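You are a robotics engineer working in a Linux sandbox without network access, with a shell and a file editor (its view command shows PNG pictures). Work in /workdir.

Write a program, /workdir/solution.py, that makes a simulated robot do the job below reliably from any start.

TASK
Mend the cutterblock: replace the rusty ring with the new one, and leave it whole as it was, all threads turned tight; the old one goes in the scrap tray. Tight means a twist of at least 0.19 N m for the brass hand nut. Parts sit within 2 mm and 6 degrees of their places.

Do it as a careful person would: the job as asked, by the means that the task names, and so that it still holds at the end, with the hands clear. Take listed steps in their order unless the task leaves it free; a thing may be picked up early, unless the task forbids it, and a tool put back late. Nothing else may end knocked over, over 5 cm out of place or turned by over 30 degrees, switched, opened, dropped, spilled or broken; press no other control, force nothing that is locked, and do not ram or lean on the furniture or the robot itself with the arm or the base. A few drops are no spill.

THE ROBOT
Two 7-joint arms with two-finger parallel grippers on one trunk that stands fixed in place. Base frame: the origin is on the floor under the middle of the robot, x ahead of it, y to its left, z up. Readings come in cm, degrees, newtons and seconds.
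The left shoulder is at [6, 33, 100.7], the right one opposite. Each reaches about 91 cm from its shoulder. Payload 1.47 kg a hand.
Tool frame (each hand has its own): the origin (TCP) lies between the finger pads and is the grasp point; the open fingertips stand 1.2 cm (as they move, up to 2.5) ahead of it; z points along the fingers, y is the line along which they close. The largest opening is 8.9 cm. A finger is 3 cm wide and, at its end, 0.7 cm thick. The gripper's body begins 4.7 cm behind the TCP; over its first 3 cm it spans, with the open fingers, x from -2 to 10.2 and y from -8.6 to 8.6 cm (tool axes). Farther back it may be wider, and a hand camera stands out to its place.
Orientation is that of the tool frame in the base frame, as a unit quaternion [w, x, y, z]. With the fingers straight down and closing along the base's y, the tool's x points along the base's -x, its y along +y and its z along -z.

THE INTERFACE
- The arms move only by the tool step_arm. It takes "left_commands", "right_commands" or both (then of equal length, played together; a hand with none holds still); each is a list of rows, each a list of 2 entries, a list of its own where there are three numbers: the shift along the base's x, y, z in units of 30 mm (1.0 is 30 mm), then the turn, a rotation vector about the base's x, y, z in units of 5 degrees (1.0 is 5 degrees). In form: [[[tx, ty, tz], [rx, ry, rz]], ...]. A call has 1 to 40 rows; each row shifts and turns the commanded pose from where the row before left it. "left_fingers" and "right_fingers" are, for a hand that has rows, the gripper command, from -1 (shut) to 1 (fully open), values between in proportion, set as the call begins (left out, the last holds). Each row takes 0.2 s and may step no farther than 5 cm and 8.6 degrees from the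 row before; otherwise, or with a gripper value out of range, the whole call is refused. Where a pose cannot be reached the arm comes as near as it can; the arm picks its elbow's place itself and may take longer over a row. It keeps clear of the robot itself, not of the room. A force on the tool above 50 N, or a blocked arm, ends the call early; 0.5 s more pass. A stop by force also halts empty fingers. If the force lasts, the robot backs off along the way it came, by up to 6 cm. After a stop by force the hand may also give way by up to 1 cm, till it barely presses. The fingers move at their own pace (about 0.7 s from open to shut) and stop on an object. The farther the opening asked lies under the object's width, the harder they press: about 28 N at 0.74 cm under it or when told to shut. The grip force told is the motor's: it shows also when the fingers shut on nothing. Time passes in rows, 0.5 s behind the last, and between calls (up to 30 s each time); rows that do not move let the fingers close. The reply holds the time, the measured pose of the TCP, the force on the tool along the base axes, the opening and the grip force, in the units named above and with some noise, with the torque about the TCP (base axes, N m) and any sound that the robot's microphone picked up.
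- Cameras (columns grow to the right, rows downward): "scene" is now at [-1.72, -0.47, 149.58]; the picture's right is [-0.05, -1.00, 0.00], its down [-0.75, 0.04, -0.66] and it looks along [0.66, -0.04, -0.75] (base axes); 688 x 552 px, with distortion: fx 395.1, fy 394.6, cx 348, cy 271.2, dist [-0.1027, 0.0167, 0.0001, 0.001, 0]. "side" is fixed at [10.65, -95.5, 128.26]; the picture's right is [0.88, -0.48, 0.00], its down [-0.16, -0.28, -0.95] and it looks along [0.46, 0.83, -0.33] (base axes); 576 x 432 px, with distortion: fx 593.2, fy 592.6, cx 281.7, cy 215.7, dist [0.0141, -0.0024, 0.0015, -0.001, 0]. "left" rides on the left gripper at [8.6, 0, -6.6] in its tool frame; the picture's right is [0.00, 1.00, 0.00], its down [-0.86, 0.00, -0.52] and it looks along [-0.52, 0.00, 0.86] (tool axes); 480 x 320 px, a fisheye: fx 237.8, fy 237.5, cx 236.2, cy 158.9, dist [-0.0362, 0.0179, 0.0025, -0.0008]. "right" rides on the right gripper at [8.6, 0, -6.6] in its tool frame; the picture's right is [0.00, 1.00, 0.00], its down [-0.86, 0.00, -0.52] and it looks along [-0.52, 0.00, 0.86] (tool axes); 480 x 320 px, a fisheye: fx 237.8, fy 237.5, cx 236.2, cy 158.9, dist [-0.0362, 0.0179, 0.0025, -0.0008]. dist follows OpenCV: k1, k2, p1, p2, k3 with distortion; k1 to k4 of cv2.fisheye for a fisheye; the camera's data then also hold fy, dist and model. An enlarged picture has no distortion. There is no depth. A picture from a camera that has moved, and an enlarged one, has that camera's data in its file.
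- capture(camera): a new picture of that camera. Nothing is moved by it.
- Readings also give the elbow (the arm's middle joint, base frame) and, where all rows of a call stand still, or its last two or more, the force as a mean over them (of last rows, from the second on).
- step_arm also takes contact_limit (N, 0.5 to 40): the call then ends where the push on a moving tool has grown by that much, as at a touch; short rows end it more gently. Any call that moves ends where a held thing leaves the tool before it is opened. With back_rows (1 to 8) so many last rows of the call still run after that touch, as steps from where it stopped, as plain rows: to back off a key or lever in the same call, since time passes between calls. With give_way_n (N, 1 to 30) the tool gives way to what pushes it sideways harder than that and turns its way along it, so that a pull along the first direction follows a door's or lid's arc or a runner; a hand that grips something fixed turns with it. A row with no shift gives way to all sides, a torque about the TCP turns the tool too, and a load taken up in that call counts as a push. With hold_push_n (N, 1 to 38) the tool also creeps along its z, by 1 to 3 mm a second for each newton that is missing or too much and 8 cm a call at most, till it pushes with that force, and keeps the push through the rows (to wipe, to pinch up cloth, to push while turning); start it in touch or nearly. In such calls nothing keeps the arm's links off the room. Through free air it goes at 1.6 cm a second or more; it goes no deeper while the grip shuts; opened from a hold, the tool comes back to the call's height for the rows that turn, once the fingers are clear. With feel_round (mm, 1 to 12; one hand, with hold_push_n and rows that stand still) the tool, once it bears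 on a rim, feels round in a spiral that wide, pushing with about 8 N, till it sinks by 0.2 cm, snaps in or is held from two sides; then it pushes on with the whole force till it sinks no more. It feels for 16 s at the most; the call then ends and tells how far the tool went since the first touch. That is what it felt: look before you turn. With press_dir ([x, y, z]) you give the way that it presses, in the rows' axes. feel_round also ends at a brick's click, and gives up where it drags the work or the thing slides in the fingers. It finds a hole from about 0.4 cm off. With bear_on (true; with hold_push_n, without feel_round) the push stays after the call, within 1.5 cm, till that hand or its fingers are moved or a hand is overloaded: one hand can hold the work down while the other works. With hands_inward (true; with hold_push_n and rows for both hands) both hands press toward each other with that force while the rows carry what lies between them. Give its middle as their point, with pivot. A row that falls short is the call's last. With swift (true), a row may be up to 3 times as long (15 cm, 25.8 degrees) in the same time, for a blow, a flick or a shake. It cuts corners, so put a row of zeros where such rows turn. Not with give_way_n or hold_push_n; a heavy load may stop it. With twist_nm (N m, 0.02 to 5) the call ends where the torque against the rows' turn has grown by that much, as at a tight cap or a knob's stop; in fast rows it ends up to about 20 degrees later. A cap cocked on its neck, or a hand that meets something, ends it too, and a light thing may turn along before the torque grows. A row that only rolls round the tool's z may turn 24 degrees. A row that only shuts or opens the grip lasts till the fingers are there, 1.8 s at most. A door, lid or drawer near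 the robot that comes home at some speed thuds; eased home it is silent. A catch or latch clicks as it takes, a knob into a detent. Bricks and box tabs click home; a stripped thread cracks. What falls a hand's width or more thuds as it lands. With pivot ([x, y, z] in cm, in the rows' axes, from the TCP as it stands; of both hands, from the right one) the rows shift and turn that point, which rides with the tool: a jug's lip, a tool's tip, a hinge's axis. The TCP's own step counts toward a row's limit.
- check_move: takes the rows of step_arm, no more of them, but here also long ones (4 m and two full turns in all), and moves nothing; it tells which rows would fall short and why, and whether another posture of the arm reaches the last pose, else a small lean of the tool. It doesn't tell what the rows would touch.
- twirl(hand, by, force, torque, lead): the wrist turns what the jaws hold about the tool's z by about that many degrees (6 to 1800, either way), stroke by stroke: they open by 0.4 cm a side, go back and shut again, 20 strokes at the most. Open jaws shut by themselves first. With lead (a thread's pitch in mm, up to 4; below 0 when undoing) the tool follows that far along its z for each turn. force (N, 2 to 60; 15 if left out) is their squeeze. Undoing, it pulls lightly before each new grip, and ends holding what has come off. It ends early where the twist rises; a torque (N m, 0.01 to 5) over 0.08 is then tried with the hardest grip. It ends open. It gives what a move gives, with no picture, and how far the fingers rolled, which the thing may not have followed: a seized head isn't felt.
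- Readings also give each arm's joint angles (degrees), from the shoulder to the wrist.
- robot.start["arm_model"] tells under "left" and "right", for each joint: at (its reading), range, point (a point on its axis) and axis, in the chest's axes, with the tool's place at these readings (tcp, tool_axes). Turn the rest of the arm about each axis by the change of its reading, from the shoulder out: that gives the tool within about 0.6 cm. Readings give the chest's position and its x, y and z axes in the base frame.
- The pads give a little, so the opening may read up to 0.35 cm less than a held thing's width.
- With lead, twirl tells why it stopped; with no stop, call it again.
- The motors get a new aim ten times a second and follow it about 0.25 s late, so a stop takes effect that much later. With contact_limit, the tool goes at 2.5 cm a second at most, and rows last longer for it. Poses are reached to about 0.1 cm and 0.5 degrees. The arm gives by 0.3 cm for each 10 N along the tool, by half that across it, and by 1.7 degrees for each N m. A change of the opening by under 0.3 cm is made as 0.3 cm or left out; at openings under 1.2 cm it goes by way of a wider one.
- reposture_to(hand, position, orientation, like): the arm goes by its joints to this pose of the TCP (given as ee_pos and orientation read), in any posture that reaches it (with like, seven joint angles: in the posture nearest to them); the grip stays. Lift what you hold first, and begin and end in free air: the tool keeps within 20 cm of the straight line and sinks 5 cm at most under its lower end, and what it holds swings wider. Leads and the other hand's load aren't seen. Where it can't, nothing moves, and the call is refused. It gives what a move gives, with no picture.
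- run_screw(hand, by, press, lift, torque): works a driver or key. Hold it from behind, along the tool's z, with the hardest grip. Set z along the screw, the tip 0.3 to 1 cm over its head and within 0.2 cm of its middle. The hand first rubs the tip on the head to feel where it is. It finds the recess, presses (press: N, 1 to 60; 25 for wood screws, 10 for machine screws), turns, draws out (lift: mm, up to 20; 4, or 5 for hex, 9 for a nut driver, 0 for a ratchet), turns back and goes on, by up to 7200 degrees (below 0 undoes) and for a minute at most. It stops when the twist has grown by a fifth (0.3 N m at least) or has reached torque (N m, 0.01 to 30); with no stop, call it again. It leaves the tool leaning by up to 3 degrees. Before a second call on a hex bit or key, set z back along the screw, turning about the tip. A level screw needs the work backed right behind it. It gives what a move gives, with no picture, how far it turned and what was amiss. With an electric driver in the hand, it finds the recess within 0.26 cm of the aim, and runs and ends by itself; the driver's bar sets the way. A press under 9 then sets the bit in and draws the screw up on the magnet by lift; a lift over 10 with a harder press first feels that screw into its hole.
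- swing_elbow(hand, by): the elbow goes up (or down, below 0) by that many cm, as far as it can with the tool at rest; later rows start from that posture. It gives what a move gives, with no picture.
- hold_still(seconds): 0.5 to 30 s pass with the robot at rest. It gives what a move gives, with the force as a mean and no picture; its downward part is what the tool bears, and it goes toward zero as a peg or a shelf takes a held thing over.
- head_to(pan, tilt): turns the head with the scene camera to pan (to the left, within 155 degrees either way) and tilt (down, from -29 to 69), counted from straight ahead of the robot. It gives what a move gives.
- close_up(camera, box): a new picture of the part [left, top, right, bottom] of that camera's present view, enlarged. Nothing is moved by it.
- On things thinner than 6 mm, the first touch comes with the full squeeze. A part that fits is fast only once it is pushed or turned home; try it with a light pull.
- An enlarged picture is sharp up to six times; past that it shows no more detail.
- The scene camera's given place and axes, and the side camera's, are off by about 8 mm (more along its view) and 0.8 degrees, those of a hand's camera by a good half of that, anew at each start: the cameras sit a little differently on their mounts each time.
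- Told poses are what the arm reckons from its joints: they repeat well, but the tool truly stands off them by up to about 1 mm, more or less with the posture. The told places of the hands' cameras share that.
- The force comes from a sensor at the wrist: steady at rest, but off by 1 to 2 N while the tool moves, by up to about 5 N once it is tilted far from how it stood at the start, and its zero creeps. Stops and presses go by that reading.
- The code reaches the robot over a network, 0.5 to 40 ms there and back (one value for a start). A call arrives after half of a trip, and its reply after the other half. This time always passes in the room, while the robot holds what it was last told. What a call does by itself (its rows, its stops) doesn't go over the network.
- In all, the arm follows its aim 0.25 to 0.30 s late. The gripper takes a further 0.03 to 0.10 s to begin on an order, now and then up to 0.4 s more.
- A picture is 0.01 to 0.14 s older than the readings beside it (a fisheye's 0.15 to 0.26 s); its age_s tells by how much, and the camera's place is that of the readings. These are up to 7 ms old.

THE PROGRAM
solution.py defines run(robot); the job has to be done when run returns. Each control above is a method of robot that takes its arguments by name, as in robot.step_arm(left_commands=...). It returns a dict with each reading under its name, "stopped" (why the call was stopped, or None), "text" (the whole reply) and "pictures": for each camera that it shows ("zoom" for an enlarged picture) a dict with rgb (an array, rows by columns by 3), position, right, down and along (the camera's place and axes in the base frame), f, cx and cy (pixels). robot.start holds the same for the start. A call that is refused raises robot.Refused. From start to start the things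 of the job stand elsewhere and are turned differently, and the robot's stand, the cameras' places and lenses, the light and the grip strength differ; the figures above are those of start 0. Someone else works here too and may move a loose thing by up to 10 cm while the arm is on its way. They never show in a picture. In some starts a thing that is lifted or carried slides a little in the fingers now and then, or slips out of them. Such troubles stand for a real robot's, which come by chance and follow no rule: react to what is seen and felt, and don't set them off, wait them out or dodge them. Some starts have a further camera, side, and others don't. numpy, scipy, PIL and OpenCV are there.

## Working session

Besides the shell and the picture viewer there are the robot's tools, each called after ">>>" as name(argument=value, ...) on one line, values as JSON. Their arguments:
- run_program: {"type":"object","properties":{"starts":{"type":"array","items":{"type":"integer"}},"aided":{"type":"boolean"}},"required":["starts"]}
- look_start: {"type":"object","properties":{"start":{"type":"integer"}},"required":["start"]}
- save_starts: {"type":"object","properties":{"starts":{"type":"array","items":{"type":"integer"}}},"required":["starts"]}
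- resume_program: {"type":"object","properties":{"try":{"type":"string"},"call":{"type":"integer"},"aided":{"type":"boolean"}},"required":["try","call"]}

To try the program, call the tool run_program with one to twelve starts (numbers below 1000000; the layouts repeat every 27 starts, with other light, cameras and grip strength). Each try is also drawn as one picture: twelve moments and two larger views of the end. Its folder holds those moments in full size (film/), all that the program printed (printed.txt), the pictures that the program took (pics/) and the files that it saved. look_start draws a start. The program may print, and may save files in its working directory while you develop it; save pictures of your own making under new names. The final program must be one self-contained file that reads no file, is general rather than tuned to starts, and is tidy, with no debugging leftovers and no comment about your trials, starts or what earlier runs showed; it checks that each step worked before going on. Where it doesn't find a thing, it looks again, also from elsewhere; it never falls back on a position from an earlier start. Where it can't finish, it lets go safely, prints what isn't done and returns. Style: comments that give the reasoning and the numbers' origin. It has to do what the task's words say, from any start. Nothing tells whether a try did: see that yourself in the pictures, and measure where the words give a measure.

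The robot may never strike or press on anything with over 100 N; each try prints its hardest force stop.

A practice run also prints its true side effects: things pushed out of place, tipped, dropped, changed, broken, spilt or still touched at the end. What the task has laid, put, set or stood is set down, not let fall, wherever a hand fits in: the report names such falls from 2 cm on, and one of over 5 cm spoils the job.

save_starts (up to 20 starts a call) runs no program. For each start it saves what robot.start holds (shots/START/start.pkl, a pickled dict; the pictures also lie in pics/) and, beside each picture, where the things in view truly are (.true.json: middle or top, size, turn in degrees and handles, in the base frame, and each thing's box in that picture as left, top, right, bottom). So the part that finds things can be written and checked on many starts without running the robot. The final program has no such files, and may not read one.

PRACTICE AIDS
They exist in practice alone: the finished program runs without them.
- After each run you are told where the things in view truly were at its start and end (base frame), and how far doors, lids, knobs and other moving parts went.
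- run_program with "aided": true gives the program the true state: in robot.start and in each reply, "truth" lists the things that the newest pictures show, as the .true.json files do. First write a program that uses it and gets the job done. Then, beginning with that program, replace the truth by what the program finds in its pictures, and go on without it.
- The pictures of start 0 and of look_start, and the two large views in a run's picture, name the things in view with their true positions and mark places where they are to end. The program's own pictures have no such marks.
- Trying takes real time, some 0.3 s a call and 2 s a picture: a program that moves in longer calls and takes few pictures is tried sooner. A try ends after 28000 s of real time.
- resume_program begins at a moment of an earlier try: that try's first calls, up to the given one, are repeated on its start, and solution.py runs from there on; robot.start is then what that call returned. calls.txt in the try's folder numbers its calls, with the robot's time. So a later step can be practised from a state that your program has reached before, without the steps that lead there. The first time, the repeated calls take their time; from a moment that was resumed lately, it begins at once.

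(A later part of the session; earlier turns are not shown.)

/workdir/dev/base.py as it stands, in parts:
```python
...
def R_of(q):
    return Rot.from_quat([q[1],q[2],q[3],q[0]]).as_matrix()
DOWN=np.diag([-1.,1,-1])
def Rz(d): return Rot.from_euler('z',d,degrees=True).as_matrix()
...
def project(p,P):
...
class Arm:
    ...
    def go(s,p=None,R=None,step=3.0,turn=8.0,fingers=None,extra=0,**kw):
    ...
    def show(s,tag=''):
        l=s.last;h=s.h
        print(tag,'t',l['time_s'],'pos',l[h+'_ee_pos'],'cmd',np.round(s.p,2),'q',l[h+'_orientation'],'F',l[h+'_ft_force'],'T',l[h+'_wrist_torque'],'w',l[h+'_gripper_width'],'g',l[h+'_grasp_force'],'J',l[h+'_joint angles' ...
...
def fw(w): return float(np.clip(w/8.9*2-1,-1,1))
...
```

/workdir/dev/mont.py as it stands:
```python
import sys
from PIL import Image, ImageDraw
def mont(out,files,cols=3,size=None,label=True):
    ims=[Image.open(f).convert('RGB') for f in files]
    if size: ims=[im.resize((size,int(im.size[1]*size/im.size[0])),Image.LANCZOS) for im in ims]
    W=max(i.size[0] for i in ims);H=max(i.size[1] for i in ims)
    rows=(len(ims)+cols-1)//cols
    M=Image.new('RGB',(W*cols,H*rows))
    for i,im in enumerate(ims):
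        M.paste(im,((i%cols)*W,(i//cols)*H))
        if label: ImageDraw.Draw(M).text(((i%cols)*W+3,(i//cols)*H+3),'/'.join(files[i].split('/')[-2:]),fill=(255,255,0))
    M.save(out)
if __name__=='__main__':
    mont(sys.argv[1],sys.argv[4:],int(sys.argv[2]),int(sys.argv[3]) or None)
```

>>> run_program(starts=[16,9], aided=true)

```text
start 16: the program ran to its end; ended at 13 s after 12 calls; force stops 0; side effects: none; picture: runs/012_start16/film.png
truly, at the start (base frame, cm): ring middle [69.5, 7.0, 77.1], turned -70.0 degrees; ring middle [69.5, 7.0, 78.5], turned -50.0 degrees; ring middle [69.5, 7.0, 79.9], turned -30.0 degrees; ring middle [69.5, 7.0, 81.3], turned -10.0 degrees; ring middle [75.8, -6.1, 74.9], turned 172.0 degrees; ring middle [69.5, 7.0, 84.1], turned 30.0 degrees; top collar middle [69.5, 7.0, 85.2], turned 50.0 degrees; guide bearing middle [69.5, 7.0, 86.5], turned -90.0 degrees; brass hand nut middle [69.5, 7.0, 88.1], turned -90.0 degrees; rusty ring middle [69.5, 7.0, 82.7], turned 10.0 degrees; scrap tray top [60.5, -12.7, 74.4], turned -165.0 degrees; scrap tray middle [60.5, -12.7, 75.2], turned -165.0 degrees; setting stand middle [69.5, 7.0, 81.2], turned -90.0 degrees
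truly, at the end (base frame, cm): ring middle [69.5, 7.0, 77.1], turned -70.0 degrees; ring middle [69.5, 7.0, 78.5], turned -50.0 degrees; ring middle [69.5, 7.0, 79.9], turned -30.0 degrees; ring middle [69.5, 7.0, 81.3], turned -10.0 degrees; ring middle [75.8, -6.1, 74.9], turned 172.0 degrees; ring middle [69.5, 7.0, 84.1], turned 30.0 degrees; top collar middle [69.5, 7.0, 85.2], turned 50.0 degrees; guide bearing middle [69.5, 7.0, 86.5], turned -90.0 degrees; brass hand nut middle [69.5, 7.0, 88.1], turned -90.0 degrees; rusty ring middle [69.5, 7.0, 82.7], turned 10.0 degrees; scrap tray top [60.5, -12.7, 74.4], turned -165.0 degrees; scrap tray middle [60.5, -12.7, 75.2], turned -165.0 degrees; setting stand middle [69.5, 7.0, 81.2], turned -90.0 degrees

start 9: the program ran to its end; ended at 13 s after 12 calls; force stops 0; side effects: none; picture: runs/012_start9/film.png
truly, at the start (base frame, cm): ring middle [69.5, 7.0, 77.1], turned -70.0 degrees; ring middle [69.5, 7.0, 78.5], turned -50.0 degrees; ring middle [69.5, 7.0, 79.9], turned -30.0 degrees; ring middle [69.5, 7.0, 81.3], turned -10.0 degrees; ring middle [62.9, -7.0, 74.9], turned 66.0 degrees; ring middle [69.5, 7.0, 84.1], turned 30.0 degrees; top collar middle [69.5, 7.0, 85.2], turned 50.0 degrees; guide bearing middle [69.5, 7.0, 86.5], turned -90.0 degrees; brass hand nut middle [69.5, 7.0, 88.1], turned -90.0 degrees; rusty ring middle [69.5, 7.0, 82.7], turned 10.0 degrees; scrap tray top [69.8, -22.8, 74.4], turned -65.0 degrees
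truly, at the end (base frame, cm): ring middle [69.5, 7.0, 77.1], turned -70.0 degrees; ring middle [69.5, 7.0, 78.5], turned -50.0 degrees; ring middle [69.5, 7.0, 79.9], turned -30.0 degrees; ring middle [69.5, 7.0, 81.3], turned -10.0 degrees; ring middle [62.9, -7.0, 74.9], turned 66.0 degrees; ring middle [69.5, 7.0, 84.1], turned 30.0 degrees; top collar middle [69.5, 7.0, 85.2], turned 50.0 degrees; guide bearing middle [69.5, 7.0, 86.5], turned -90.0 degrees; brass hand nut middle [69.5, 7.0, 88.1], turned -90.0 degrees; rusty ring middle [69.5, 7.0, 82.7], turned 10.0 degrees; scrap tray top [69.8, -22.8, 74.4], turned -65.0 degrees
```

```bash
cd /workdir; python3 dev/mont.py pics/m.png 4 480 runs/012_start16/p*_*.png runs/012_start9/p*_*.png
```

```text
(no output)
```

View /workdir/pics/m.png

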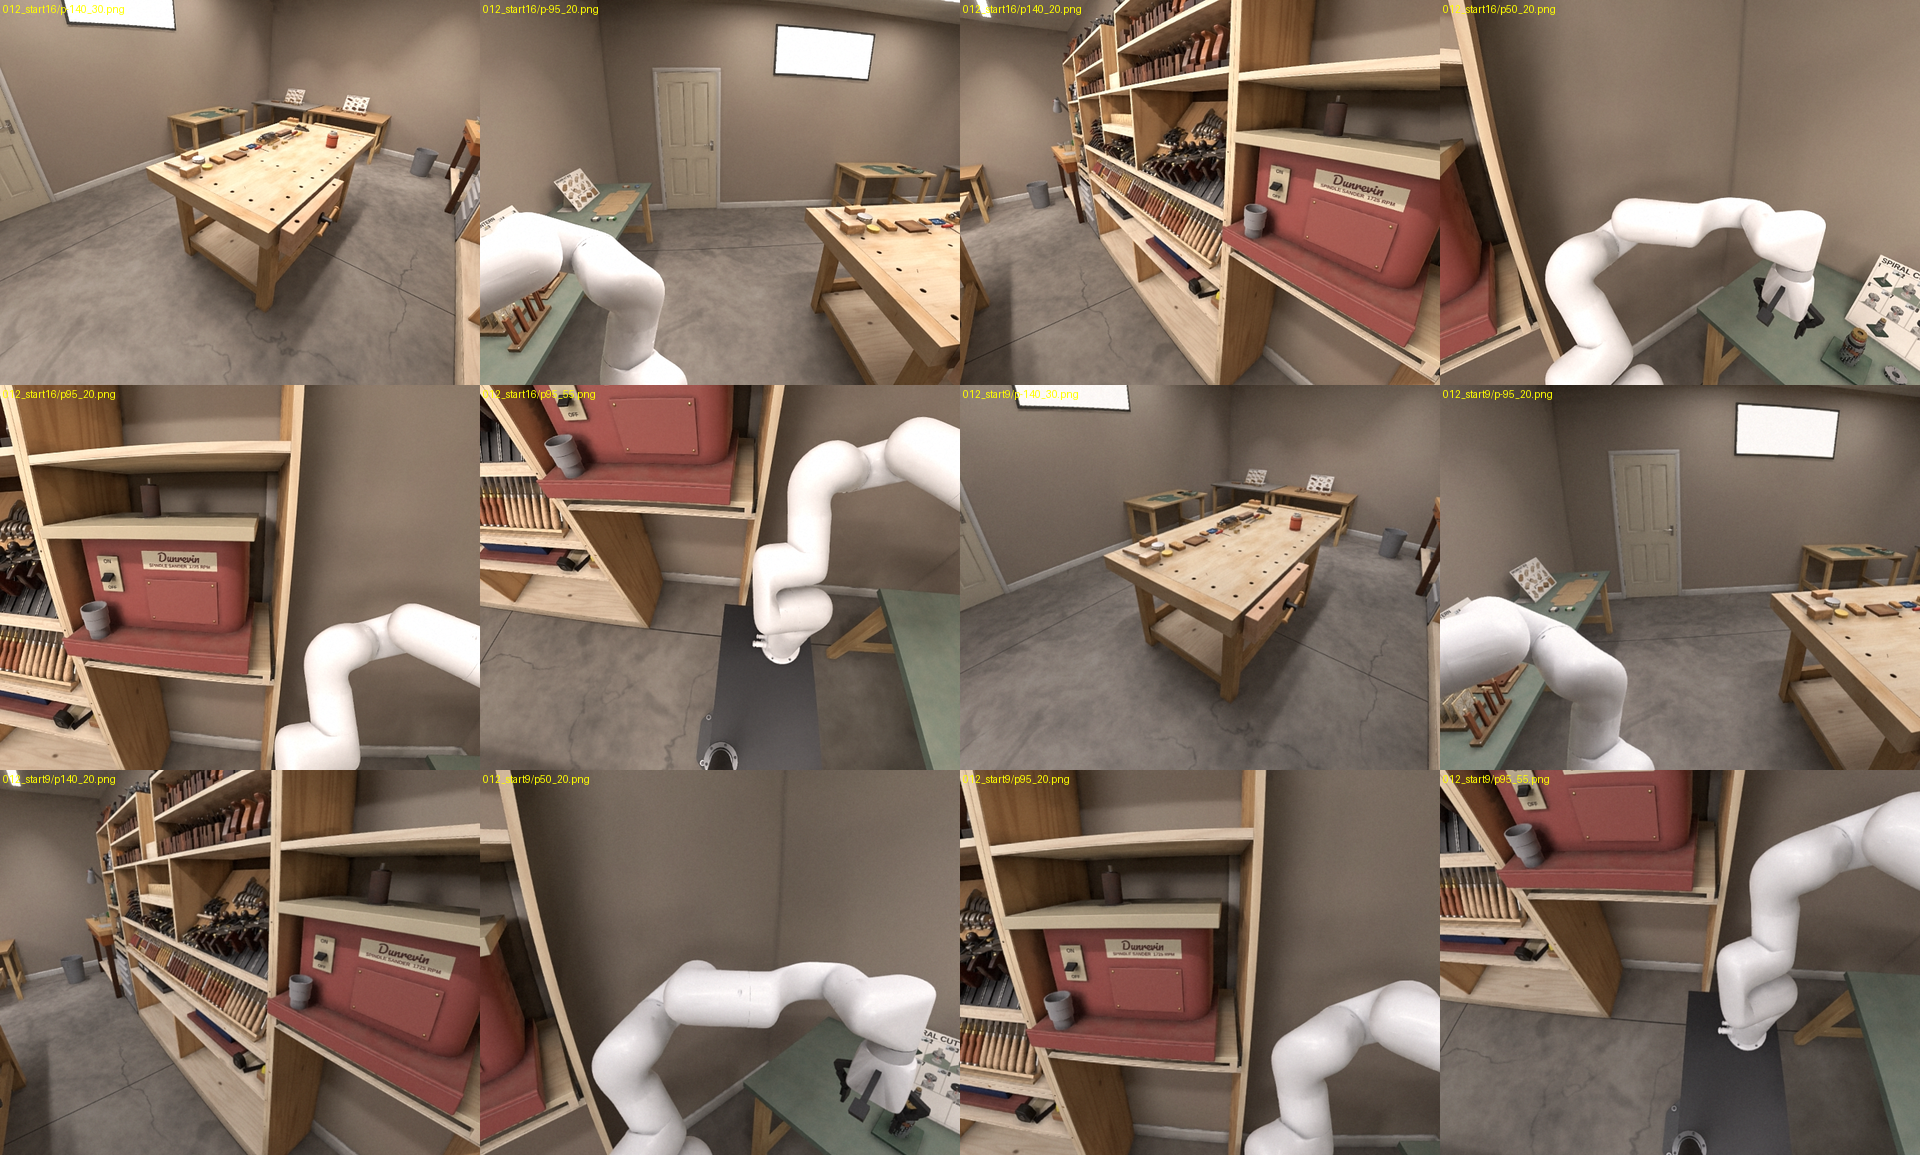

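```bash
cd /workdir && cat dev/base.py > solution.py && cat >> solution.py <<'E'
import time
def save(name,pic,rep,extra=None):
    d=dict(pic); d['tool']=(np.array(rep['left_ee_pos']),R_of(rep['left_orientation'])); d['truth']=extra; d['rep']={k:v for k,v in rep.items() if k not in('pictures','truth')}
    pickle.dump(d,open(name+'.pkl','wb'))
def run(robot):
    t0=time.time()
    L=Arm(robot,'left'); Rr=Arm(robot,'right')
    def O(y): return Rz(y)@DOWN
    Rr.go([28,-42,108],step=5); L.last=Rr.last
    robot.head_to(pan=5,tilt=47)
    rep=robot.capture(camera='scene'); pic=rep['pictures']['scene']; T=rep['truth']; save('scene',pic,L.last,T)
    z=robot.close_up(camera='scene',box=[194,150,494,390])['pictures']['zoom']; save('scene_zoom',z,L.last,T); print(z['rgb'].shape)
    nut=[t for t in T if 'nut' in t['name'] and 'centre' in t][0]['centre']
    def look(name,half=75,P=None):
        L.last=robot.hold_still(seconds=0.5)
        rep=robot.capture(camera='left'); pic=rep['pictures']['left']; save(name+'_full',pic,L.last,rep.get('truth'))
        u,v=project(pic,P)[0]; u=np.clip(u,half,480-half); v=np.clip(v,half,320-half)
        r=robot.close_up(camera='left',box=[float(u-half),float(v-half),float(u+half),float(v+half)])
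        save(name,r['pictures']['zoom'],L.last,r.get('truth')); L.show(name); print('real',time.time()-t0, L.last['left_elbow'])
    ys=[50,175,300]
    if robot.start['left_joint angles'][6]>0: ys=ys[::-1]
    L.go([nut[0]-8,nut[1],104],O(ys[0]),step=5); look('n0',60,nut)
    L.go([nut[0],nut[1],93],O(ys[0])); look('n1',70,nut)
    def roll(d):
        n=int(np.ceil(abs(d)/24)); L.last=robot.step_arm(left_commands=[[[0,0,0],[0,0,d/n/5]]]*n); L.R=Rz(d)@L.R
    roll(ys[1]-ys[0]); look('n2',70,nut)
    roll(ys[2]-ys[1]); look('n3',70,nut)
    roll(ys[1]-ys[2])
    L.go(fingers=-1); L.go([nut[0]+0.0,nut[1],92.2]); L.go([nut[0],nut[1],90.5],step=0.15,contact_limit=5); L.show('touch'); L.last=robot.hold_still(seconds=0.5); L.show('still')
    L.go([nut[0],nut[1],93]); 
    L.go([nut[0]-12,nut[1]-8,104],step=5,fingers=1); look('wide',50,nut)
    print(robot.check_move(left_commands=[[[3,0,0],[0,0,0]],[[3,0,0],[0,0,0]]]))
    if 'side' in robot.start['pictures']:
        for w in (8.9,6.5):
            L.go([55,0,100],O(147),fingers=fw(w),step=5)
            p=robot.capture(camera='side')['pictures']['side']; u,v=project(p,[55,0,110])[0]
            save(f'g{w}',robot.close_up(camera='side',box=[u-160,v-120,u+160,v+120])['pictures']['zoom'],L.last)
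        L.go([55,0,100],O(237),step=5)
        save(f'g_side',robot.close_up(camera='side',box=[u-160,v-120,u+160,v+120])['pictures']['zoom'],L.last)
E
```

```text
(no output)
```

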